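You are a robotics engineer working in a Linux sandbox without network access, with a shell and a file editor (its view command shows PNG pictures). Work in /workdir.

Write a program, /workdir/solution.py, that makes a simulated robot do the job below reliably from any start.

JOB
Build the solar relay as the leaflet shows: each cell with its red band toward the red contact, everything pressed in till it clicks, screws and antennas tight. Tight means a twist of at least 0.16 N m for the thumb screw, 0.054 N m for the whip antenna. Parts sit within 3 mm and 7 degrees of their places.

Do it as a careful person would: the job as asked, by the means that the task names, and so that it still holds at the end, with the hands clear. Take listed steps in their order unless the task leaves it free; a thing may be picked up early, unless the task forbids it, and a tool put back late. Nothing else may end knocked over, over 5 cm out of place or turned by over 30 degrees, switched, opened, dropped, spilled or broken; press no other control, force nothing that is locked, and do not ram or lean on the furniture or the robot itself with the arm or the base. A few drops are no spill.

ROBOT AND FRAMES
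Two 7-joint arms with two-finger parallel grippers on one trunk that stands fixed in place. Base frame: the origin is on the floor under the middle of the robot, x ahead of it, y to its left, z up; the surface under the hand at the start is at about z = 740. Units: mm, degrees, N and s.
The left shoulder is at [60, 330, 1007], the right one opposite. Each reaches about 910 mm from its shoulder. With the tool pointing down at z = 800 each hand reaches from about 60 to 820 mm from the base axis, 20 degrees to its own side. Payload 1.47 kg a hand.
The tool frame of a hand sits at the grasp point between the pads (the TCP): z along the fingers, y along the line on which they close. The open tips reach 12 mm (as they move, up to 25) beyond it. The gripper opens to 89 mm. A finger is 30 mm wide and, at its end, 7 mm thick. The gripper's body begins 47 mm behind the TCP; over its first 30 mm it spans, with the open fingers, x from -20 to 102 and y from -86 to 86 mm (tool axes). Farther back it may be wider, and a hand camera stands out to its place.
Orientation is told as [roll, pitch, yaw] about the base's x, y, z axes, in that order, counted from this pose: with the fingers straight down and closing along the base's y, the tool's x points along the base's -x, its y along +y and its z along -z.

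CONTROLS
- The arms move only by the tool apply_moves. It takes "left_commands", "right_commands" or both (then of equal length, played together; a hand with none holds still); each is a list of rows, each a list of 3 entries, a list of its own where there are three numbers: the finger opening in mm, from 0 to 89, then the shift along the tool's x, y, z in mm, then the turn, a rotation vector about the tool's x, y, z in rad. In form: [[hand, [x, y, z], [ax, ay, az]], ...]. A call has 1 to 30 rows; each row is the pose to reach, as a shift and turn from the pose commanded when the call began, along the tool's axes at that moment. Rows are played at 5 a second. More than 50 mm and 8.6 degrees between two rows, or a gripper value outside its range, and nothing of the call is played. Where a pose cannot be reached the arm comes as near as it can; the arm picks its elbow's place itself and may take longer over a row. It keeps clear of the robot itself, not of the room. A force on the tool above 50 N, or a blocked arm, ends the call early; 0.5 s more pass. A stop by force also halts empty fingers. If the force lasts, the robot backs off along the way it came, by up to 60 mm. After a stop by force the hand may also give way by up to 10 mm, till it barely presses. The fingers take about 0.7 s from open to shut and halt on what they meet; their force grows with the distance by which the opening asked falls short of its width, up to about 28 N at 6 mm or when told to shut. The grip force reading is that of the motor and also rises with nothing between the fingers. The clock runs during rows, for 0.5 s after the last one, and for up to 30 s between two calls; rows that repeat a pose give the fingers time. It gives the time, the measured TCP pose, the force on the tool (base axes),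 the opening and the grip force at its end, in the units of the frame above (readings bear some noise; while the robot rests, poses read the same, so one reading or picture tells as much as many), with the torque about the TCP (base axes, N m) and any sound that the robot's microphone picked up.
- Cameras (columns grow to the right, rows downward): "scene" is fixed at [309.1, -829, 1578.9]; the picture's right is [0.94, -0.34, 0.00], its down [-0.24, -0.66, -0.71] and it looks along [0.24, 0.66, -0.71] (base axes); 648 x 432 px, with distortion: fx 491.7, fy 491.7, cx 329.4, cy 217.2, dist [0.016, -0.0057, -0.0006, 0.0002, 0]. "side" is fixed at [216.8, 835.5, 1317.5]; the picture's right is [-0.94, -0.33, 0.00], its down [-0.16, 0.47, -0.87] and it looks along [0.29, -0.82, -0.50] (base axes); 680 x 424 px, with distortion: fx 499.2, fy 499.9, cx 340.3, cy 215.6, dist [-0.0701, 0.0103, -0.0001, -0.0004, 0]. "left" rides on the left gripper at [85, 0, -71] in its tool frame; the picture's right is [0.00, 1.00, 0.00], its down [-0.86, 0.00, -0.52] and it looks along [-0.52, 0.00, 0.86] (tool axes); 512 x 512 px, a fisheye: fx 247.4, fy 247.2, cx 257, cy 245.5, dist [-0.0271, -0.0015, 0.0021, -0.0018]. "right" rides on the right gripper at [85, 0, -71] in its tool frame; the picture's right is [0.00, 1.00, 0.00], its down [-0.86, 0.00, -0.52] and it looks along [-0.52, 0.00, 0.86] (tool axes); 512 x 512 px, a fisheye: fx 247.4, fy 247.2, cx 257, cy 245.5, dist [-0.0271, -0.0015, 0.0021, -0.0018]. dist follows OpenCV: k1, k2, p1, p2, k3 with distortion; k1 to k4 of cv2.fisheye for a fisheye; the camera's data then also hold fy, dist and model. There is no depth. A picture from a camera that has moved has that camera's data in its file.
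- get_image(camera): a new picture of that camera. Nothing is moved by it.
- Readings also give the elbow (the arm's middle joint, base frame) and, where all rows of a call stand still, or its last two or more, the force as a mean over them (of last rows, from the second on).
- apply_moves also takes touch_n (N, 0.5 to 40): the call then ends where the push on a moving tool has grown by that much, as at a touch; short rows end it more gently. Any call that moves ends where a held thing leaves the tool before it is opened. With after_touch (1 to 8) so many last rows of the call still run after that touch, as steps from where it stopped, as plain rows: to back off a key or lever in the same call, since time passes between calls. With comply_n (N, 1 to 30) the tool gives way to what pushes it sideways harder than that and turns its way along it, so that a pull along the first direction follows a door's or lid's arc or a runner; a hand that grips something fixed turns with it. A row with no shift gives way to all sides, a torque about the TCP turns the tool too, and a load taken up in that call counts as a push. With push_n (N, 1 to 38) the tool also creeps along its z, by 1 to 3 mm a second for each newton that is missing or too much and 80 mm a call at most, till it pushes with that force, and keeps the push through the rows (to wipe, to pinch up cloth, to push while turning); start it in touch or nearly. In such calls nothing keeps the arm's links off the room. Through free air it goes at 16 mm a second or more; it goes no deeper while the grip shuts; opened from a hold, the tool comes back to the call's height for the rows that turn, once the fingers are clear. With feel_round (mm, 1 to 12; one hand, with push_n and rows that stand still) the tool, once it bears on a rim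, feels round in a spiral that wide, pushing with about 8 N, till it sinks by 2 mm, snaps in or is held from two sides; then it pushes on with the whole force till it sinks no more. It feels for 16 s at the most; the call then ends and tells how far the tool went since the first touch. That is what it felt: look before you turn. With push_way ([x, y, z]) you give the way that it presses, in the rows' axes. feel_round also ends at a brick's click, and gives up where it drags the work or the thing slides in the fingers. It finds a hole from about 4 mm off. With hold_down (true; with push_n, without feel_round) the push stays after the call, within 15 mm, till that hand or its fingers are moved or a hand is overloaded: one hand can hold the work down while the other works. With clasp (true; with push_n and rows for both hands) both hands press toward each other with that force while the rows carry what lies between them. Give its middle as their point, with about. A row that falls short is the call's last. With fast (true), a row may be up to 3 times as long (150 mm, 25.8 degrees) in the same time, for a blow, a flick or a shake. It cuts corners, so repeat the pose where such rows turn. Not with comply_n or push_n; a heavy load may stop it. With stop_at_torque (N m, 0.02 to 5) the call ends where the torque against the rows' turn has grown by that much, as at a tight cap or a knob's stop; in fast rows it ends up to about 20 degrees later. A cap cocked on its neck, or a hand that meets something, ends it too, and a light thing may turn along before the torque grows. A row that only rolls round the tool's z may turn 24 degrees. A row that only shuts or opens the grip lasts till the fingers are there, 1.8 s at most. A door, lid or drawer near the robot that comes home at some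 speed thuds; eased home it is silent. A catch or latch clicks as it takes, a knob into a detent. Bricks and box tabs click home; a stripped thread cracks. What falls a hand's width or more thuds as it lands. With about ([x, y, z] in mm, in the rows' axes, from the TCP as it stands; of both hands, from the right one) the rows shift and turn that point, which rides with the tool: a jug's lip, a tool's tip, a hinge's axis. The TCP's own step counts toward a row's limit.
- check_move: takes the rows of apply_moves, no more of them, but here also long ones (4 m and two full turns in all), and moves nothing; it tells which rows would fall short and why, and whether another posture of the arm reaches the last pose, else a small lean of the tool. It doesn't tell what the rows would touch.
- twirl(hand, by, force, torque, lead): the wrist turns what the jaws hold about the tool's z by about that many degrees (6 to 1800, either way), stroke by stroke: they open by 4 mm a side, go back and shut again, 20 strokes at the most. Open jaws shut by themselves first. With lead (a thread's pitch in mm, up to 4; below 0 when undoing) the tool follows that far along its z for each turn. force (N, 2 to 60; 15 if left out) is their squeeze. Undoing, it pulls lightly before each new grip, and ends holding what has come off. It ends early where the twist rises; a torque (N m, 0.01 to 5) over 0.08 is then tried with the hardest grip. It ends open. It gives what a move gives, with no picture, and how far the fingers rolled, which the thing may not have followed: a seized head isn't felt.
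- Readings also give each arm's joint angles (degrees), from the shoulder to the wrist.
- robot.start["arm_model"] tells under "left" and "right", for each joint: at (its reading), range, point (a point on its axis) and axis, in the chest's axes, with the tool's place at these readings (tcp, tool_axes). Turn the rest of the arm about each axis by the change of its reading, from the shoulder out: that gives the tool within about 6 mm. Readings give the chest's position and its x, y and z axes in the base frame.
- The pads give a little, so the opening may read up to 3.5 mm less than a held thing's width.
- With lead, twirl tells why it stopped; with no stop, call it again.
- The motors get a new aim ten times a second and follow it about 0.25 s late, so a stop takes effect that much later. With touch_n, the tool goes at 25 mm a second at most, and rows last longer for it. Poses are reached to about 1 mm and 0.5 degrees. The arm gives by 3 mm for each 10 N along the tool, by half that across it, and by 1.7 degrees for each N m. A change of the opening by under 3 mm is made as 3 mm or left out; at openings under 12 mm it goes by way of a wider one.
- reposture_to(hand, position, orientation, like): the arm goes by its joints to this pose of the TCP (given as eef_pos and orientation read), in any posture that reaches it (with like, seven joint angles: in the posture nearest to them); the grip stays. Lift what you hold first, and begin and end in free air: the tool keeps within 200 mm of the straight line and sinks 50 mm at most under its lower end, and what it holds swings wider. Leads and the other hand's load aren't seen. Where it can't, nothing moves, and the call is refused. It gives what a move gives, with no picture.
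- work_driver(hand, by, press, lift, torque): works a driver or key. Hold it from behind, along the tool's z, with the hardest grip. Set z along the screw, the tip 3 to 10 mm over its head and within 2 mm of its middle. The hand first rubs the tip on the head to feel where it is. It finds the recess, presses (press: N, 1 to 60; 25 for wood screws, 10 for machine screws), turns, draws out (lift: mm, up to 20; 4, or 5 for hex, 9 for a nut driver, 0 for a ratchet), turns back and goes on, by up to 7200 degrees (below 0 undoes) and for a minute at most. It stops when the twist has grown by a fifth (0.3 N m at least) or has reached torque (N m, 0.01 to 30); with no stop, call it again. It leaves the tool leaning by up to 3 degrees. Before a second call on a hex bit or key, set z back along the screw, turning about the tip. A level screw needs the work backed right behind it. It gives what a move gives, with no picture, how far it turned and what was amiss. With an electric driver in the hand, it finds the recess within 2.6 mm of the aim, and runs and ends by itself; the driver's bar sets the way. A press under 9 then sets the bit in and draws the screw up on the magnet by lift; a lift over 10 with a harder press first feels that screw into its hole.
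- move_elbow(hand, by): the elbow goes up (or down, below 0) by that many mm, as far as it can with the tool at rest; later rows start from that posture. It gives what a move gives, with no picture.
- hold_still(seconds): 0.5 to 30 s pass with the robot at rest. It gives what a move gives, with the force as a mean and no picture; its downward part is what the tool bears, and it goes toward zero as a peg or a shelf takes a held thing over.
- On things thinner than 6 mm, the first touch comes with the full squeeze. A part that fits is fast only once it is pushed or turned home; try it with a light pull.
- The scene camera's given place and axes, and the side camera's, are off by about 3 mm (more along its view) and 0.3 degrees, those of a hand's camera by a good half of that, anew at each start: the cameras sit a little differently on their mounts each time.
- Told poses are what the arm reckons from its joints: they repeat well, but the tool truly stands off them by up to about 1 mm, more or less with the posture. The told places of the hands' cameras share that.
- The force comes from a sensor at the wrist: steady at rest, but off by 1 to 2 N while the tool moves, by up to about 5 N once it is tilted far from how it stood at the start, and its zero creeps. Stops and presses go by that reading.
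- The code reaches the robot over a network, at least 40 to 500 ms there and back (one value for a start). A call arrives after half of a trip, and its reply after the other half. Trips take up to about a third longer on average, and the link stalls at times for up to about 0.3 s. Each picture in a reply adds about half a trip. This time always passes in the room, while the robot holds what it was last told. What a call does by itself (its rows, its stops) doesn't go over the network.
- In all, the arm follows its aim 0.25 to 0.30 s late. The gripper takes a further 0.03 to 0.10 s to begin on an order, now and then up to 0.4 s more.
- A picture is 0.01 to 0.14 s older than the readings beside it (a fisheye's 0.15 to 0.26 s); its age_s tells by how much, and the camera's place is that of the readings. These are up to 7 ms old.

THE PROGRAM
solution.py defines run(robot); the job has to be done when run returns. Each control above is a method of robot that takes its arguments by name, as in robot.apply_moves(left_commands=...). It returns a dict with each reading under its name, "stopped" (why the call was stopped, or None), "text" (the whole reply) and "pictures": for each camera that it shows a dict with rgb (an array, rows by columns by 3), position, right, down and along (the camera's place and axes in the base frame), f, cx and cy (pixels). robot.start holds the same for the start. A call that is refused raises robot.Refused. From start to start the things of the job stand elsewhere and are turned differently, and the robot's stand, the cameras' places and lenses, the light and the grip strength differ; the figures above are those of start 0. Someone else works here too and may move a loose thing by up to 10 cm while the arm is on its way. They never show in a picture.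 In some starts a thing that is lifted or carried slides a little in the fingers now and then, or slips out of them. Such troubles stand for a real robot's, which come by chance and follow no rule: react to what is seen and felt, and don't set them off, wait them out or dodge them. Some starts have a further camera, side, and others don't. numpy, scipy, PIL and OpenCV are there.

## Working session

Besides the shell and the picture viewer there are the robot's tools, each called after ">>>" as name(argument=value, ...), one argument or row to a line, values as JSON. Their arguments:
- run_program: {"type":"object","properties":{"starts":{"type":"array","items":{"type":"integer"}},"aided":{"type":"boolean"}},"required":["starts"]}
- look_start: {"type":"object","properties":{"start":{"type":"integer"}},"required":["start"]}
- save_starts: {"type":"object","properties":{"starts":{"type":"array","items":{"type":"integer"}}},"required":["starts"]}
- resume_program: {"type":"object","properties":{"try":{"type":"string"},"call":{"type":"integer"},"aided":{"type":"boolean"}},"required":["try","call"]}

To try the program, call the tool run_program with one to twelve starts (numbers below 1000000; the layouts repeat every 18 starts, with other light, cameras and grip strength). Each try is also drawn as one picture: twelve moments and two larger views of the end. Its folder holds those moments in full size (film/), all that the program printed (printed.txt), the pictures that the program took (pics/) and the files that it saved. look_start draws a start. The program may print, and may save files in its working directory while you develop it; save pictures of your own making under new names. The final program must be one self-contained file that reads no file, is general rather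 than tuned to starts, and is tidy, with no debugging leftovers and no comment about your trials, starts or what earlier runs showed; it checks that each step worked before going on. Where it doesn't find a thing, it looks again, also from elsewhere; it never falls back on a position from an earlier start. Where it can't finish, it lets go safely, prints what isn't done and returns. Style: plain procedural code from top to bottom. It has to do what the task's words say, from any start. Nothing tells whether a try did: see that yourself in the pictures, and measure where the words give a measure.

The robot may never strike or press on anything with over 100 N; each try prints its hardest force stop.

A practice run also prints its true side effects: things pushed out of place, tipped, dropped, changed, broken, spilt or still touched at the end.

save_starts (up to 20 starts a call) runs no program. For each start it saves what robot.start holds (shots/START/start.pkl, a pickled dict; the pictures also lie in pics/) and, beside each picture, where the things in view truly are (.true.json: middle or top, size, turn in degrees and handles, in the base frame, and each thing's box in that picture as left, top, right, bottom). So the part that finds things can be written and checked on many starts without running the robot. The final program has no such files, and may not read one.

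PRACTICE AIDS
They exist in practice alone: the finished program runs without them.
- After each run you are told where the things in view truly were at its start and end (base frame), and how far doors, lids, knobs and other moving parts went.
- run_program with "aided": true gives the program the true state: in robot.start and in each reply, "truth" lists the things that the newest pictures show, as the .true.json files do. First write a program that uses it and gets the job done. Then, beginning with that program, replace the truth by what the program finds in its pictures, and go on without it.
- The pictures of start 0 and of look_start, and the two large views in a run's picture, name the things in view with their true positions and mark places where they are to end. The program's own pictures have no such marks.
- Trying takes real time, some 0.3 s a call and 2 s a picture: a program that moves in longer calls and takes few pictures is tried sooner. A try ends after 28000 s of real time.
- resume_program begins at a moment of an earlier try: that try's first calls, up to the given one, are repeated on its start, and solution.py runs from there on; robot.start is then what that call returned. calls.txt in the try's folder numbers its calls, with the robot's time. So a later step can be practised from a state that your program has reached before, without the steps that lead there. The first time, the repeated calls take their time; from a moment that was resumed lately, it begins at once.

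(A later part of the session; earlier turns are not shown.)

```bash
cd /workdir && cat src/40_vision.py src/50_room.py src/55_motion.py
```

```text
# ---------------------------------------------------------------- pictures

MOUNT = shift(85, 0, -71) @ turn("y", -31.1) @ turn("z", 90)


def colour_tables():
    """For each colour, how well each of 32^3 pixel values fits it in some light."""
    cube = (np.indices((32, 32, 32)).reshape(3, -1).T * 8 + 4).astype(np.float32)
    tables = []
    for colour, dim, bright, sheen in COLOURS.values():
        best = np.full(len(cube), np.inf, np.float32)
        for light, white in itertools.product(np.linspace(dim, bright, 14), np.linspace(0, sheen, 5 if sheen else 1)):
            off = cube - np.minimum(np.array(colour) * light + white * np.array([1, 0.97, 0.9]), 252).astype(np.float32)
            level = off.mean(1, keepdims=True)
            best = np.minimum(best, ((off - level) ** 2).sum(1) / 8 ** 2 + level[:, 0] ** 2 / 10 ** 2)
        tables.append(np.exp(-best / 2))
    return np.array(tables)


def bins(rgb):
    levels = np.clip(rgb, 0, 255).astype(np.int32) >> 3
    return levels[..., 0] * 1024 + levels[..., 1] * 32 + levels[..., 2]


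def pixels(view, points):
    """Where points in the camera's frame show in its fisheye picture."""
    x, y, z = points[..., 0], points[..., 1], points[..., 2]
    off = np.sqrt(x * x + y * y) + 1e-9
    angle = np.arctan2(off, z)
    square = angle * angle
    k = [float(value) for value in view["dist"]]
    scale = angle * (1 + square * (k[0] + square * (k[1] + square * (k[2] + square * k[3])))) / off
    return np.stack([float(view["cx"]) + float(view["f"]) * x * scale, float(view["cy"]) + float(view["fy"]) * y * scale], -1)


def rays(view, places):
    """The directions in the camera's frame that pixels look along."""
    x, y = (places[..., 0] - view["cx"]) / view["f"], (places[..., 1] - view["cy"]) / view["fy"]
    bent = np.hypot(x, y) + 1e-9
    angle, k = bent, view["dist"]
    for _ in range(5):
        square = angle * angle
        angle = bent / (1 + square * (k[0] + square * (k[1] + square * (k[2] + square * k[3]))))
    return np.stack([x / bent * np.sin(angle), y / bent * np.sin(angle), np.cos(angle)], -1)


def sample(image, places):
    flat = places.reshape(len(places), -1, 2).astype(np.float32)
    values = cv2.remap(image, flat[..., 0], flat[..., 1], cv2.INTER_LINEAR, borderMode=cv2.BORDER_REPLICATE)
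    return values.reshape(places.shape[:-1] + image.shape[2:])


def framed(view, places):
    return np.hypot(places[..., 0] - 255.5, places[..., 1] - 255.5) < 246


def covered(view, points, screens):
    """Which points (camera frame) lie behind the screens, a list of (model, pose in the base frame)."""
    hidden = np.zeros(len(points), bool)
    ranges = np.linalg.norm(points, axis=1)
    for model, pose in screens:
        local = inverse(pose) @ view["camera"]
        ways = (points / ranges[:, None]) @ local[:3, :3].T
        middle = model["middle"] - local[:3, 3]
        near = ~hidden & (middle @ middle - np.maximum(ways @ middle, 0) ** 2 < model["radius"] ** 2)
        if near.any():
            hidden[near] = cast(model, local[:3, 3], ways[near])[0] < ranges[near] - 1.0
    return hidden


def outline(view, model, pose, screens):
    """The model's edge points that show: model points, pixels, normals there, and the colours on both sides."""
    edges = model["edges"]
    seen = inverse(view["camera"]) @ pose
    eye = inverse(seen)[:3, 3]
    edges = edges[facing(edges, unit(eye - edges[:, :3])) & framed(view, pixels(view, carry(seen, edges[:, :3])))]
    points = carry(seen, edges[:, :3])
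    edges = edges[~covered(view, points + 0.6 * unit(points), [(model, pose)])
                  & ~covered(view, points, screens + [view["hand"]])]
    points = carry(seen, edges[:, :3])
    places = pixels(view, points)
    normals = unit(pixels(view, carry(seen, edges[:, :3] + 0.1 * edges[:, 3:6])) - places)[:, ::-1] * [1, -1]
    sides, keep = [], np.ones(len(edges), bool)
    for sign in (-1, 1):
        beside = rays(view, places + sign * 1.3 * normals)
        depth, first = cast(model, eye, beside @ seen[:3, :3])
        sides.append(np.where(np.isinf(depth), -1, model["colours"][first]))
        beside = rays(view, places + sign * 2.5 * normals)
        keep &= ~covered(view, beside * np.linalg.norm(points, axis=1, keepdims=True), [view["hand"]])
    keep &= (sides[0] >= 0) | (sides[1] >= 0)
    return dict(points=edges[keep, :3], places=places[keep], normals=normals[keep], before=sides[0][keep],
                after=sides[1][keep], solid=edges[keep, 12].astype(int))


def match_edges(view, model, pose, reach, screens):
    """Looks across each edge point, up to reach pixels, for the step in colour that the model expects."""
    found = outline(view, model, pose, screens)
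    found["view"] = view
    count = len(found["points"])
    if count == 0:
        return dict(found, targets=np.zeros((0, 2)), weights=np.zeros(0), offsets=np.zeros(0), worth=np.zeros(0))
    steps = np.arange(-reach - 1.5, reach + 1.6, 0.5)
    lines = found["places"][:, None] + steps[:, None] * found["normals"][:, None]
    along = found["normals"][:, None, ::-1] * [1, -1]
    profile = sum(sample(view["image"], lines + side * along) for side in (-1, 0, 1)) / 3
    slope = np.linalg.norm(profile[:, 2:] - profile[:, :-2], axis=2) / (0.5 + profile[:, 1:-1].mean(2) / 240)
    kinds = bins(profile)
    before, after = found["before"][:, None], found["after"][:, None]
    fit_before = np.where(before >= 0, STATE["tables"][before, kinds[:, :-6]], 1 - 0.5 * STATE["tables"][after, kinds[:, :-6]])
    fit_after = np.where(after >= 0, STATE["tables"][after, kinds[:, 6:]], 1 - 0.5 * STATE["tables"][before, kinds[:, 6:]])
    here, left, right = slope[:, 2:-2], slope[:, 1:-3], slope[:, 3:-1]
    scores = (here >= left) * (here >= right) * np.maximum(here - 5, 0) / (here + 15) * (0.2 + 0.8 * fit_before) * (0.2 + 0.8 * fit_after)
    best = np.arange(count), (scores / (1 + (steps[3:-3] / reach) ** 2)).argmax(1)
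    bend = np.maximum(2 * here[best] - left[best] - right[best], 1e-3)
    found["offsets"] = steps[3:-3][best[1]] + np.clip(0.25 * (right[best] - left[best]) / bend, -0.25, 0.25)
    found["targets"] = found["places"] + found["offsets"][:, None] * found["normals"]
    found["worth"] = np.where(found["before"] == found["after"], 0.3, 1.0)
    found["weights"] = scores[best] * found["worth"]
    return found


def misses(found, seen):
    """Pixel distances of the matched edges when the model stands at seen in the camera's frame."""
    return ((pixels(found["view"], carry(seen, found["points"])) - found["targets"]) * found["normals"]).sum(1)


def adjust(residuals, weights, start, leeway, width):
    """Robust least squares; leeway says how far each value may be from 0."""
    values = np.array(start, float)
    for _ in range(4):
        now = residuals(values)
        slopes = np.array([(residuals(values + step) - now) / 1e-3 for step in np.diag(leeway) * 1e-3]).T
        trust = weights / (1 + (now / width) ** 2) ** 2
        values -= leeway * np.linalg.solve(slopes.T @ (trust[:, None] * slopes) + np.eye(len(values)),
                                           slopes.T @ (trust * now) + values / leeway)
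    return values


def fit(sights, pose, leeway, reaches=(6, 4, 2.5, 1.5), axes=np.eye(4)):
    """Moves a model till its edges lie on the pictures' edges. A sight is a view, the model and what may hide it;
    leeway is in mm and degrees along and about the axes. Gives the pose and the share of edges borne out."""
    pivot = shift(*carry(pose, sights[0][1]["middle"]))
    pivot[:3, :3] = axes[:3, :3]
    local = inverse(pivot) @ pose
    leeway = np.r_[leeway[:3], np.radians(leeway[3:])]
    values = np.zeros(6)
    frames = [inverse(view["camera"]) @ pivot for view, _, _ in sights]

    def residuals(six):
        moved = twist(six) @ local
        return np.concatenate([misses(found, frame @ moved) for found, frame in zip(founds, frames)])

    for reach in reaches:
        founds = [match_edges(view, shown, pivot @ twist(values) @ local, reach, hiding) for view, shown, hiding in sights]
        weights = np.concatenate([found["weights"] for found in founds])
        values = adjust(residuals, weights, values, leeway, 0.6 * reach)
    worth = np.concatenate([found["worth"] for found in founds])
    support = (np.minimum(weights / 0.4, worth) * np.exp(-residuals(values) ** 2 / 1.2)).sum() / (worth.sum() + 5)
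    return pivot @ twist(values) @ local, support


# ---------------------------------------------------------------- room for the hands

MAP_CORNER = np.array([0, -1150])
MAP_SIZE = np.array([1200, 2000])


def add(kind, pose):
    name = kind + str(sum(thing["kind"] == kind for thing in STATE["things"].values()))
    STATE["things"][name] = dict(name=name, kind=kind, pose=pose, hand=None)
    return STATE["things"][name]


def model(thing):
    return STATE["models"][thing["kind"]]


def middle(thing):
    return carry(thing["pose"], model(thing)["middle"])


def standing(*without):
    """The things whose places are known, but for those in a hand and the given ones."""
    return [thing for thing in STATE["things"].values()
            if thing["pose"] is not None and thing["hand"] is None and not any(thing is other for other in without)]


@functools.lru_cache(200)
def footprint(kind, numbers):
    """For each solid of a thing at a pose: where its patch of the height map begins, and the heights."""
    pose, patches = np.reshape(numbers, (4, 4)), []
    for piece in STATE["models"][kind]["pieces"]:
        corners = carry(pose, piece["corners"])[:, :2] - MAP_CORNER
        low = np.clip(corners.min(0).astype(int) - 1, 0, MAP_SIZE - 1)
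        high = np.clip(corners.max(0).astype(int) + 3, low + 1, MAP_SIZE)
        cells = np.indices(high - low).reshape(2, -1).T + low + MAP_CORNER
        origins = carry(inverse(pose), np.c_[cells, np.full(len(cells), 2000.0)])
        patches.append((low, 2000 - cast(piece, origins, -pose[None, 2, :3])[0].reshape(high - low)))
    return patches


def relief(things):
    """Height maps of these things on the table: as they are, and grown sideways by 4 and by 14 mm."""
    heights = np.full(MAP_SIZE, TABLE, np.float32)
    for thing in things:
        for (x, y), tops in footprint(thing["kind"], tuple(thing["pose"].flat)):
            patch = heights[x:x + tops.shape[0], y:y + tops.shape[1]]
            np.maximum(patch, tops, out=patch)
    near = cv2.dilate(heights, cv2.getStructuringElement(cv2.MORPH_ELLIPSE, (9, 9)))
    return heights, near, cv2.dilate(near, np.ones((19, 19), np.uint8))


def above(heights, points):
    """How far the lowest of each row of points stays above a height map."""
    cells = np.clip((points[..., :2] - MAP_CORNER + 0.5).astype(int), 0, MAP_SIZE - 1)
    return (points[..., 2] - heights[cells[..., 0], cells[..., 1]]).min(-1)


def headroom(heights, poses, points):
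    poses = np.asarray(poses, np.float32).reshape(-1, 4, 4)
    return above(heights, points.astype(np.float32) @ np.swapaxes(poses[:, :3, :3], 1, 2) + poses[:, None, :3, 3])


def arm_room(maps, hand, joints):
    """How far the wrist and forearm stay above everything."""
    places = chain(hand, joints)[1]
    spine = np.stack([places[:, 4] + share * (places[:, 3] - places[:, 4]) for share in (0, 0.2, 0.4, 0.7)], 1)
    around = np.array([(50, 0, -20), (-50, 0, -20), (0, 50, -20), (0, -50, -20), (0, 0, -58)])
    return above(maps[2], (spine[:, :, None] + around).reshape(len(joints), -1, 3))


def held(hand):
    return next((thing for thing in STATE["things"].values() if thing["hand"] == hand), None)


def travel_points(hand):
    """Points on the hand as it is now, and on what it holds."""
    fingers, body = hand_points(round(opening(hand)))
    points = [fingers[::3], body]
    thing = held(hand)
    if thing is not None:
        points.append(carry(thing["hold"], model(thing)["skin"]["points"][::3]))
    return np.concatenate(points)


# ---------------------------------------------------------------- moving

class Trouble(Exception):
    """A step went wrong in a way that a new look and a new try may mend."""


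class Refusal(Trouble):
    """The robot would not play a call; nothing moved."""


def order(control, **arguments):
    """Calls a control and keeps its readings."""
    try:
        reply = getattr(STATE["robot"], control)(**arguments)
    except STATE["robot"].Refused as refusal:
        raise Refusal(f"{control} was refused: {refusal}") from refusal
    STATE["now"] = {**STATE["now"], **reply}
    STATE["heard"] += str(reply.get("heard") or "")
    return reply


def tool(hand):
    pose = shift(*STATE["now"][hand + "_eef_pos"])
    pose[:3, :3] = Rotation.from_euler("xyz", STATE["now"][hand + "_orientation"], degrees=True).as_matrix()
    return pose @ DOWN


def opening(hand):
    return float(np.clip(STATE["now"][hand + "_opening"], 0, 89))


def force(hand):
    return np.array(STATE["now"][hand + "_force"])


def rows_to(hand, goals, step, rest=0):
    """Rows along straight lines from the tool's measured pose through the goals."""
    poses = [tool(hand)]
    for goal in goals:
        length, angle = apart(poses[-1], goal)
        poses += list(between(poses[-1], goal, max(1, math.ceil(length / step), math.ceil(angle / 8))))
    sixes = [untwist(inverse(poses[0]) @ pose) for pose in poses[1:] + poses[-1:] * rest]
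    return [[STATE["grip"][hand], six[:3].tolist(), six[3:].tolist()] for six in sixes]


def move(hand, *goals, step=35, rest=0, **options):
    while len(rows_to(hand, goals, step, rest)) > 30 and step < 45:
        step *= 1.1
    reply = order("apply_moves", **{hand + "_commands": rows_to(hand, goals, step, rest)}, **options)
    check_load(hand)
    return reply


def check_load(hand):
    """Notices a part that has left the fingers."""
    thing = held(hand)
    if thing is not None and opening(hand) < 0.45 * thing["width"]:
        thing.update(hand=None, pose=None, last=tool(hand) @ thing["hold"])
        raise Trouble(f"the {thing['name']} slipped out of the fingers")


def glide(hand, *goals, step=35):
    """A move through free air."""
    reply = move(hand, *goals, step=step)
    if reply["stopped"]:
        raise Trouble("a move was stopped: " + reply["stopped"])


def settle(hand, goal):
    for _ in range(3):
        length, angle = apart(tool(hand), goal)
        if length < 0.7 and angle < 0.4:
            return
        glide(hand, goal, step=15)
    if apart(tool(hand), goal)[0] > 2.5:
        raise Trouble("the arm falls short of its goal")


def set_grip(hand, width):
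    STATE["grip"][hand] = float(width)
    order("apply_moves", **{hand + "_commands": [[float(width), [0, 0, 0], [0, 0, 0]]]})


def swing(hand, pose, joints):
    angles = Rotation.from_matrix((pose @ DOWN)[:3, :3]).as_euler("xyz", degrees=True)
    reply = order("reposture_to", hand=hand, position=pose[:3, 3].tolist(), orientation=angles.tolist(),
                  like=joints.tolist())
    check_load(hand)
    if reply["stopped"]:
        raise Trouble("a swing was stopped: " + reply["stopped"])


def ways_out(hand, pose, maps, points):
    """Poses above and nearer to the shoulder that a straight move reaches: pose, joint angles, detour."""
    inward = (STATE["arms"][hand]["point"][0] - pose[:3, 3]) * [1, 1, 0]
    spare = max(np.linalg.norm(inward) - 380, 0)
    steps = [(0, 0), (20, 0), (45, 0), (75, 0), (110, 0), (45, 40), (80, 70), (130, 60), (130, 170), (190, 260)]
    poses = [shift(*(rise * UP + min(pull, spare) * unit(inward))) @ pose for rise, pull in steps]
    joints, costs = postures(hand, poses)
    least = min(headroom(maps[1], pose, points)[0] - 1, 8)
    return [(end, angles, rise + pull / 2) for end, angles, cost, (rise, pull) in zip(poses, joints, costs, steps)
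            if np.isfinite(cost) and headroom(maps[1], between(pose, end, 20), points).min() > least]


def swing_is_clear(hand, start, end, maps, points):
    joints = np.linspace(start, end, 40)
    poses = chain(hand, joints)[0]
    places = poses[:, :3, 3]
    bulge = np.linalg.norm(places - np.linspace(places[0], places[-1], 40), axis=1).max()
    return (bulge < 170 and places[:, 2].min() > min(places[0, 2], places[-1, 2]) - 40
            and headroom(maps[2], poses, points).min() > 18 and arm_room(maps, hand, joints).min() > 15)


def travel(hand, goal):
    """Takes the tool to a pose in free air, passing over everything no higher than is needed."""
    for other in HANDS:
        if other != hand and not STATE["aside"][other]:
            park(other)
    STATE["aside"][hand] = False
    go_over(hand, goal)


def go_over(hand, goal):
    maps, points = relief(standing()), travel_points(hand)
    here, now = tool(hand), np.array(STATE["now"][hand + "_joint angles"])
    ends = ways_out(hand, goal, maps, points)
    if not ends:
        raise Trouble("a pose is out of reach")
    least = min(headroom(maps[1], [here, goal], points).min() - 1, 10)
    if (np.abs(ends[0][1] - now).max() < 25 and apart(here, goal)[0] < 160
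            and headroom(maps[1], between(here, goal, 25), points).min() > least):
        return glide(hand, goal)
    starts = ways_out(hand, here, maps, points)
    followed = solve(hand, [start for start, _, _ in starts], seeds=[now] * len(starts))[0] if starts else []
    starts = [(start, angles, detour) for (start, _, detour), angles in zip(starts, followed)] + [(here, now, 1)]
    refused = -1
    for start, end in sorted(itertools.product(starts, ends), key=lambda pair: pair[0][2] + pair[1][2]):
        if end[2] > refused and swing_is_clear(hand, start[1], end[1], maps, points):
            if apart(tool(hand), start[0])[0] > 5:
                glide(hand, start[0])
            try:
                swing(hand, *end[:2])
            except Refusal:
                refused = end[2] + 30
                continue
            if end[2] > 0:
                glide(hand, goal, step=25)
            return
    raise Trouble("there is no clear way")


def park(hand):
    side = 1 if hand == "left" else -1
    go_over(hand, shift(330, side * 540, 1000) @ turn("z", 180 + side * 20) @ DOWN)
    STATE["aside"][hand] = True
```

```bash
cd /workdir && cat src/57_look.py src/58_search.py src/59_find.py
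```

```text
# ---------------------------------------------------------------- looking

def view_from(hand, picture):
    view = {key: picture[key] for key in ("f", "fy", "cx", "cy", "dist")}
    view.update(side=hand, tool=tool(hand), opening=opening(hand), camera=tool(hand) @ STATE["mounts"][hand],
                hand=(hand_shape(opening(hand)), tool(hand)), rgb=picture["rgb"],
                loads=[(held(side), tool(side) @ held(side)["hold"]) for side in HANDS if held(side) is not None])
    balance(view)
    return view


def balance(view):
    """Takes the camera's colour cast out of a picture and brings the table in it to the usual brightness."""
    view["image"] = (view["rgb"] * STATE["casts"][view["side"]]).astype(np.float32)
    some = view["image"][10:350:4, 30:480:4].reshape(-1, 3) + 1
    red, green, blue = some.T
    table = green[(np.abs(red / green - 1.11) < 0.09) & (np.abs(blue / green - 0.81) < 0.07) & (green > 60)]
    if len(table) > 200:
        view["image"] *= 160 / float(np.percentile(table, 60))


def find_cast(hand, views):
    """Finds a camera's colour cast from the mat, which covers the far half of the table."""
    spots = np.array(list(itertools.product(range(600, 780, 12), range(-600, 300, 12), [TABLE])))
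    colours = []
    for view in views:
        points = carry(inverse(view["camera"]), spots)
        points = points[framed(view, pixels(view, points)) & ~covered(view, points, [view["hand"]])]
        if len(points):
            colours.append(sample(view["rgb"], pixels(view, points)) + 1.0)
    colours = np.concatenate(colours)
    STATE["casts"][hand] = np.divide(COLOURS["mat"][0], 156) / np.median(colours / colours[:, 1:2], 0)
    for view in views:
        balance(view)


def look(hand):
    time.sleep(0.5)
    return view_from(hand, order("get_image", camera=hand)["pictures"][hand])


def calibrate(hand, views):
    """Finds how the camera sits on its mount from where the fingers show."""
    fingers = {width: model_of(finger_solids(width), 1.5) for width in {round(view["opening"], 1) for view in views}}
    sights = [(dict(view, camera=MOUNT, hand=(hand_shape(view["opening"], fingers=False), np.eye(4))),
               fingers[round(view["opening"], 1)], []) for view in views]
    pose, support = fit(sights, np.eye(4), [3, 3, 3, 0.3, 0.3, 0.3], (12, 8, 5, 3, 2, 1.5))
    STATE["mounts"][hand] = inverse(pose) @ MOUNT
    for view in views:
        view["camera"] = view["tool"] @ STATE["mounts"][hand]
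    return support


def screens(view, thing):
    """What may hide a thing in a view: the other things that stand about, and what the hands held then."""
    things = [(other, other["pose"]) for other in standing(thing)] + view["loads"]
    return [(model(other), pose) for other, pose in things if other is not thing]


def viewpoints(hand, target, distance, maps):
    """Tool poses that put a point in the clear part of the hand's picture, and a cost for each."""
    aim = DOWN @ inverse(shift(*carry(MOUNT, [0, -0.2 * distance, distance])))
    poses = np.array([shift(*target) @ turn("z", yaw) @ turn("y", tilt) @ aim
                      for yaw in range(0, 360, 20) for tilt in (-15, 0, 20, 40, 55)])
    joints, costs = postures(hand, poses)
    room = np.minimum(headroom(maps[2], poses, travel_points(hand)), arm_room(maps, hand, joints))
    costs += np.abs(joints - STATE["now"][hand + "_joint angles"]).max(1) / 150
    return poses, np.where(room > 20, costs, np.inf)


# ---------------------------------------------------------------- searching the pictures

FIELD = np.stack(np.meshgrid(np.arange(200, 1000, 4.0), np.arange(-920, 560, 4.0), indexing="ij"), -1)
TUMBLES = Rotation.random(700, random_state=1).as_matrix()


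def layer(view, shown, pose):
    """How far a shape lies along each ray of a half-size picture."""
    local = inverse(pose) @ view["camera"]
    ways, depth = view["rays"] @ local[:3, :3].T, np.full(256 * 256, np.inf, np.float32)

    def meeting_ball(piece, among):
        centre = piece["middle"] - local[:3, 3]
        reach = centre @ centre - piece["radius"] ** 2
        return among if reach < 0 else among[ways[among] @ centre > math.sqrt(reach)]

    near = meeting_ball(shown, np.arange(len(ways)))
    for piece in shown.get("pieces", [shown]):
        some = meeting_ball(piece, near)
        if len(some):
            depth[some] = np.minimum(depth[some], cast(piece, local[:3, 3], ways[some])[0])
    return depth.reshape(256, 256)


def prepare(view):
    """Adds to a view its rays, the grain of its edges, and where the hand and the table top show."""
    places = np.indices((256, 256))[::-1].reshape(2, -1).T * 2 + 0.5
    view["rays"] = rays(view, places)
    smooth = cv2.GaussianBlur(view["image"], (0, 0), 0.7)
    across, down = (cv2.Sobel(smooth, -1, *axis) / (4 + smooth.mean(2, keepdims=True) / 30) for axis in ((1, 0), (0, 1)))
    grain = np.dstack([(down ** 2 - across ** 2).sum(2), -2 * (across * down).sum(2)])
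    grain /= (across ** 2 + down ** 2).sum(2, keepdims=True) + 12 ** 2
    view["grain"] = cv2.GaussianBlur(grain, (0, 0), 0.8).reshape(-1, 2)
    view["bins"] = bins(view["image"])
    blind = np.isfinite(layer(view, *view["hand"])) | ~framed(view, places).reshape(256, 256)
    view["blind"] = cv2.dilate(blind.astype(np.uint8), np.ones((3, 3), np.uint8)) > 0
    view["layers"] = {}


def doubled(half):
    return np.repeat(np.repeat(half, 2, 0), 2, 1)


def evidence(view, thing, expected=None):
    """What each pixel says for the thing's colours, against those of whatever else is known to show there,
    leaving out where the thing is expected; and how far each ray is free."""
    if "rays" not in view:
        prepare(view)
    layers = [np.full((256, 256), 5000, np.float32)]
    for shown, pose in screens(view, thing):
        key = id(shown), pose.tobytes()
        if key not in view["layers"]:
            view["layers"][key] = layer(view, shown, pose)
        layers.append(view["layers"][key])
    owners, depth = np.argmin(layers, 0), np.where(view["blind"], 0, np.min(layers, 0))
    owners[view["blind"]] = 0
    others = doubled(np.isinf(layer(view, model(thing), expected))) if expected is not None else True
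    owners, depth, usual = doubled(owners), doubled(depth), np.empty((512, 512), np.float32)
    for owner in np.flatnonzero(np.bincount(owners.ravel())):
        own = view["bins"][(owners == owner) & others]
        counts = ndimage.gaussian_filter(np.bincount(own, minlength=32 ** 3).reshape(32, 32, 32).astype(np.float32), 0.7)
        usual[owners == owner] = counts.ravel()[view["bins"][owners == owner]] / (len(own) + 30) + 2e-6
    says = np.zeros((len(NAMES), 512, 512), np.float32)
    for colour in np.unique(model(thing)["skin"]["colours"]):
        doubt, table = 0.55 if NAMES[colour] == "steel" else 0.15, STATE["tables"][colour]
        odds = doubt + (1 - doubt) * table[view["bins"]] / table.sum() / usual
        says[colour] = cv2.GaussianBlur(np.minimum(np.log(odds), 2.2), (0, 0), 0.6)
    return dict(view=view, says=says.reshape(len(NAMES), -1), depth=depth.ravel())


def cells_of(sight, points):
    """The pixels of points in the camera's frame, their numbers, and whether the points show there."""
    places = pixels(sight["view"], points)
    rounded = np.clip(places + 0.5, 0, 511).astype(np.int32)
    cells = rounded[..., 1] * 512 + rounded[..., 0]
    return places, cells, (points * points).sum(-1) < (sight["depth"][cells] + 4) ** 2


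def rate(thing, sights, poses):
    """How well the thing at each pose explains the colours and edges in the sights; about 1 is a good match."""
    looks, count = model(thing)["looks"], model(thing)["looks"]["colours"].shape[1]
    scores, seen_share = np.zeros(len(poses)), np.zeros(len(poses))
    for sight in sights:
        seen = (inverse(sight["view"]["camera"]) @ poses).astype(np.float32)
        eyes = -np.einsum("nji,nj->ni", seen[:, :3, :3], seen[:, :3, 3]) - model(thing)["middle"]
        nearest = (eyes @ SIGHTS.T).argmax(1)
        places, cells, shows = cells_of(sight, looks["points"][nearest] @ np.swapaxes(seen[:, :3, :3], 1, 2) + seen[:, None, :3, 3])
        colour = (sight["says"][looks["colours"][nearest], cells[:, :count]] * shows[:, :count]).mean(1)
        way = unit(places[:, 2 * count:] - places[:, count:2 * count])
        grain = sight["view"]["grain"][cells[:, count:2 * count]]
        edges = grain[..., 0] * (way[..., 0] ** 2 - way[..., 1] ** 2) + grain[..., 1] * 2 * way[..., 0] * way[..., 1]
        edges = ((edges - 0.12) * shows[:, count:2 * count]).mean(1)
        weight = 200 / np.linalg.norm(eyes, axis=1)
        scores += weight * (0.35 * colour * looks["area"][nearest] / looks["area"].mean()
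                            + 1.6 * edges * looks["length"][nearest] / looks["length"].mean())
        seen_share += weight * (0.25 + 0.75 * shows.mean(1))
    return scores / (seen_share + 0.1)


def likely_spots(thing, sights, ground, around, count):
    """The places on the table where the thing's colours gather."""
    part = model(thing)
    cells = (FIELD - MAP_CORNER).astype(int)
    grid = np.dstack([FIELD, ground[cells[..., 0], cells[..., 1]] + rests(thing["kind"])[0][2] @ np.r_[part["middle"], 1]])
    colours, amounts = np.unique(part["looks"]["colours"][SIGHTS[:, 2] > -0.3], return_counts=True)
    sums, weights = np.zeros((len(colours),) + FIELD.shape[:2]), np.full(FIELD.shape[:2], 0.1)
    for sight in sights:
        points = carry(inverse(sight["view"]["camera"]), grid).astype(np.float32)
        _, cells, shows = cells_of(sight, points)
        weight = shows * 300 ** 2 / (points * points).sum(-1)
        sums += np.maximum(sight["says"][colours[:, None, None], cells], 0) * weight
        weights += weight
    heat = sum(np.sqrt(amount * cv2.GaussianBlur(total / weights, (0, 0), part["radius"] / 9))
               for amount, total in zip(amounts, sums))
    heat *= np.linalg.norm(FIELD - around[0][:2], axis=2) < around[1]
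    heat *= (np.abs(carry(inverse(STATE["things"]["bench0"]["pose"]), grid)) < (375, 580, 95)).all(2)
    spots = []
    while len(spots) < count and heat.max() > 0:
        spots.append(grid[np.unravel_index(heat.argmax(), heat.shape)])
        heat[np.linalg.norm(FIELD - spots[-1][:2], axis=2) < 1.1 * part["radius"]] = 0
    return spots


def best_sights(sights, spot, count=4):
    """The nearest sights that show the surroundings of a spot."""
    ranked = []
    for sight in sights:
        points = carry(inverse(sight["view"]["camera"]), spot + 10 * SIGHTS[60::6])
        ranked.append(cells_of(sight, points)[2].mean() / np.linalg.norm(points[0]))
    return [sights[k] for k in np.argsort(ranked)[::-1][:count] if ranked[k] > 0.45 * max(ranked)]


def jiggled(poses, centre, shifts, turns, chance):
    """The poses shifted at random, and turned at random about the thing's middle."""
    moved = poses.copy()
    moved[:, :3, :3] = Rotation.from_rotvec(chance.normal(size=(len(poses), 3)) * turns).as_matrix() @ poses[:, :3, :3]
    moved[:, :3, 3] += (poses - moved)[:, :3, :3] @ centre + chance.normal(size=(len(poses), 3)) * shifts
    return moved


def climb(judge, poses, centre, shifts, turns):
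    """Improves the best of many poses by ever smaller random steps; gives the best pose and its score."""
    chance, scores = np.random.default_rng(0), judge(poses)
    for size, kept in zip(np.geomspace(1, 0.08, 16), np.geomspace(24, 3, 16).astype(int)):
        best = np.argsort(-scores)[:kept]
        tries = np.repeat(poses[best], 200 // len(best), 0)
        steps = size * chance.uniform(0.3, 1.3, (len(tries), 1))
        steps[::200 // len(best)] = 0
        tries = jiggled(tries, centre, steps * shifts, steps * turns, chance)
        rated = judge(tries).reshape(len(best), -1)
        poses, scores = tries.reshape(len(best), -1, 4, 4)[np.arange(len(best)), rated.argmax(1)], rated.max(1)
    return poses[scores.argmax()], scores.max()


def pose_at(thing, sights, spot, ground, tumbled):
    """The best pose near a spot, either among those of rest or among all, and its score."""
    part, radius = model(thing), model(thing)["radius"]
    feet = np.r_[part["skin"]["points"][::8], part["corners"][::max(1, len(part["corners"]) // 60)]]

    def judge(poses):
        gaps = headroom(ground, poses, feet)
        poses[:, 2, 3] -= gaps - np.clip(gaps, -1, 2.5) if tumbled else gaps
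        return rate(thing, sights, poses) + 0.04 * poses[:, 2, 2]

    if tumbled:
        poses = np.tile(np.eye(4), (len(TUMBLES), 1, 1))
        poses[:, :3, :3], poses[:, :3, 3] = TUMBLES, -TUMBLES @ part["middle"]
    else:
        poses = np.array([turn("z", yaw) @ rest for yaw in range(0, 360, 10) for rest in rests(thing["kind"])])
    poses, chance = np.tile(shift(*spot[:2], TABLE) @ poses, (3000 // len(poses), 1, 1)), np.random.default_rng(0)
    poses = jiggled(poses, part["middle"], chance.uniform(0.1, 0.6, (len(poses), 1)) * [radius, radius, 0], 0, chance)
    step = 0.15 * radius + 1.5
    return climb(judge, poses, part["middle"], np.array([step, step, 2 * tumbled]), 0.25 * np.array([tumbled, tumbled, 1]))


def grounded(thing, pose):
    """The pose raised or lowered a little, so that the thing rests on what is under it."""
    ground = cv2.erode(relief(standing(thing))[0], np.ones((5, 5), np.uint8))
    gap = headroom(ground, pose, np.r_[model(thing)["corners"], model(thing)["edges"][:, :3]])[0]
    return lifted(pose, -gap) if abs(gap) < 3.5 else pose


def fit_thing(thing, views, pose, *settings, **options):
    return fit([(view, model(thing), screens(view, thing)) for view in views], pose, *settings, **options)


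def sharpen(thing, views, pose, tilt):
    """Fits a pose and its look-alikes to the edges in the views; gives the one that they bear out best."""
    centre = shift(*model(thing)["middle"])
    fits = [fit_thing(thing, views, pose @ centre @ double @ inverse(centre), [3, 3, 1.5, tilt, tilt, 6], (5, 3.5, 2.5, 1.5))
            for double in look_alikes(thing["kind"])]
    return max(fits, key=lambda fitted: fitted[1] + 0.015 * fitted[0][2, 2])[0]


def search(thing, views, around=((600, -150), 2000), count=14):
    """The thing's likeliest pose within a circle, by colours and edges in the views, and its score."""
    sights = [evidence(view, thing, thing.get("last") if thing["pose"] is None else thing["pose"]) for view in views]
    ground = cv2.erode(relief(standing(thing))[0], np.ones((5, 5), np.uint8))
    best = dict(pose=None, score=0.0)
    for tried, spot in enumerate(likely_spots(thing, sights, ground, around, count)):
        if tried >= 3 and best["score"] > 0.8 or tried >= 4 and model(thing)["radius"] > 50:
            break
        near = best_sights(sights, spot)
        for tumbled in (False, True)[:1 if thing["name"] in FIXED else 2] if near else ():
            pose, score = pose_at(thing, near, spot, ground, tumbled)
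            if score * (0.9 if tumbled else 1) > best["score"]:
                best = dict(pose=pose, score=score * (0.9 if tumbled else 1), tilt=6 if tumbled else 0.7, sights=near)
    if best["pose"] is None:
        return None, 0.0
    return sharpen(thing, [sight["view"] for sight in best["sights"]], best["pose"], best["tilt"]), best["score"]


def find_furniture(views):
    """Finds the bin and the leaflet along the back of the bench; the bin marks the bench's corner."""
    for kind in ("bin", "leaflet"):
        thing = add(kind, None)
        poses = np.array([shift(x, y, TABLE) for x in range(740, 980, 12) for y in range(-400, 500, 12)])
        judge = functools.partial(rate, thing, [evidence(view, thing) for view in views])
        thing["pose"], _ = climb(judge, poses, np.zeros(3), np.array([8, 8, 0]), np.array([0, 0, 0.02]))
        if kind == "bin":
            for other in ("bench", "room"):
                add(other, shift(*thing["pose"][:3, 3] - (312, 440, 0)))


# ---------------------------------------------------------------- finding things

SURVEY = dict(right=[(430, -180), (430, -420), (430, -660), (690, -660), (690, -420), (690, -180)],
              left=[(430, 60), (690, 60), (690, 300), (430, 300)])
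SEARCH_ORDER = ("case tray rack lid panel keeper keeper cell cell radio position charger sensor fuse vent "
                "screw screw capsule capsule").split()


def look_at(hand, spot, distance, earlier=()):
    """A picture of a spot from above, and from another side than the earlier views."""
    poses, costs = viewpoints(hand, spot, distance, relief(standing()))
    eyes = (poses @ MOUNT)[:, :3, 3]
    costs += np.degrees(np.arccos(np.clip(unit(eyes - spot)[:, 2], -1, 1))) / 25
    for view in earlier:
        costs += 3 * (np.linalg.norm(eyes - view["camera"][:3, 3], axis=1) < 0.45 * distance)
    if np.isinf(costs.min()):
        raise Trouble("a spot is out of sight")
    travel(hand, poses[costs.argmin()])
    return look(hand)


def look_round(stations, distance, earlier=()):
    """Pictures of all those spots that can be seen; stations are pairs of a hand and a spot."""
    views = []
    for hand, spot in stations:
        try:
            views.append(look_at(hand, np.array([*spot[:2], TABLE]), distance, [*earlier, *views]))
        except Trouble as trouble:
            print(trouble)
    return views


def survey(earlier=()):
    return look_round([(hand, spot) for hand, spots in SURVEY.items() for spot in spots], 300, earlier)


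def find_everything():
    views = {hand: [view_from(hand, STATE["robot"].start["pictures"][hand])] for hand in HANDS}
    for hand in HANDS:
        set_grip(hand, 25)
        calibrate(hand, views[hand] + [look(hand)])
    add("unseen", shift(z=TABLE))
    views = survey()
    del STATE["things"]["unseen0"]
    for hand in HANDS:
        find_cast(hand, [view for view in views if view["side"] == hand])
    find_furniture(views)
    for kind in SEARCH_ORDER:
        thing = add(kind, None)
        pose, score = search(thing, views)
        thing.update(pose=pose if score > 0.45 else None, last=STATE["things"]["bench0"]["pose"] if pose is None else pose)
        if thing["pose"] is None:
            find_again(thing)
        if kind == "rack":
            for y in RACK_PEGS:
                add("antenna", thing["pose"] @ shift(0, y, 5.5))


def lose(thing, why):
    thing.update(last=thing["pose"], pose=None)
    raise Trouble(f"the {thing['kind']} {why}")


def find_again(thing):
    """Looks for a thing round its last place, then all over the bench."""
    spot = carry(thing["last"], model(thing)["middle"])
    views = look_round([("left" if spot[1] > 0 else "right", spot)] * 2, 200 + model(thing)["radius"])
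    pose, score = search(thing, views, (spot, 200)) if views else (None, 0)
    if score < 0.62:
        pose, score = search(thing, views + survey(views))
    if score < 0.45:
        raise Trouble(f"the {thing['kind']} is nowhere to be seen")
    thing["pose"] = pose


def locate(thing, views):
    """Pins down a thing at close range; its pose is spun to lie nearest to the expected one."""
    pose, score = search(thing, views, (middle(thing), 25), count=1)
    if score < 0.45:
        lose(thing, "is not where it was")
    return min(pose @ spins(thing["kind"]), key=lambda spun: apart(spun, thing["pose"])[1])


def locate_case(views):
    case = STATE["things"]["case0"]
    judge = functools.partial(rate, case, [evidence(view, case, case["pose"]) for view in views])
    pose, score = climb(judge, case["pose"][None], np.zeros(3), np.array([3, 3, 0]), np.array([0, 0, 0.02]))
    pose, support = fit_thing(case, views, pose, [4, 4, 1.5, 0.3, 0.3, 2])
    note("case", views[-1], six(inverse(case["pose"]) @ pose), score, support)
    if score < 0.45:
        lose(case, "is not where it was")
    case["pose"] = pose


def check_hold(thing, view):
    """Finds how a part sits between the pads. It tends to slide down in them; any other change must be plain to see."""
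    sights, centre = [evidence(view, thing, view["tool"] @ thing["hold"])], model(thing)["middle"]
    known = carry(thing["hold"], centre)
    downhill = turn("y", math.degrees(math.atan2(-view["tool"][2, 0], -view["tool"][2, 2])))

    def judge(holds):
        across, _, down = ((carry(holds, centre) - known) @ downhill[:3, :3]).T
        turned = np.degrees(np.linalg.norm(holds[:, :3, :3] - thing["hold"][:3, :3], axis=(1, 2))) / math.sqrt(2)
        return (rate(thing, sights, view["tool"] @ holds) - 0.05 * np.abs(across) - 0.02 * turned
                - np.maximum(0.005 * down, -0.04 * down))

    chance = np.random.default_rng(0)
    sizes = chance.uniform(0, 1, (1500, 1))
    holds = jiggled(np.tile(thing["hold"], (1500, 1, 1)), centre, sizes * [6, 0, 6], sizes * [0, 0.35, 0], chance)
    tumbled, best = climb(judge, holds, centre, np.array([2, 0, 2]), np.array([0, 0.08, 0]))
    holds = np.array([shift(*(length * downhill[:3, 2])) @ thing["hold"] for length in np.arange(-2, 14, 0.5)])
    scores = judge(holds)
    hold, loose = (tumbled, 1) if best > scores.max() + 0.12 else (holds[scores.argmax()], 0.03)
    pose, support = fit([(view, model(thing), [])], view["tool"] @ hold, [loose, 0.1, 1, 0.01, 2 * loose, 0.01], (3, 2, 1.5),
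                        axes=view["tool"] @ downhill)
    note("hold", view, moved_by(thing, thing["hold"], inverse(view["tool"]) @ pose), scores.max(), best, support, error_of(dict(thing, pose=pose)))
    thing["hold"], view["loads"] = inverse(view["tool"]) @ pose, [(thing, pose)]
```

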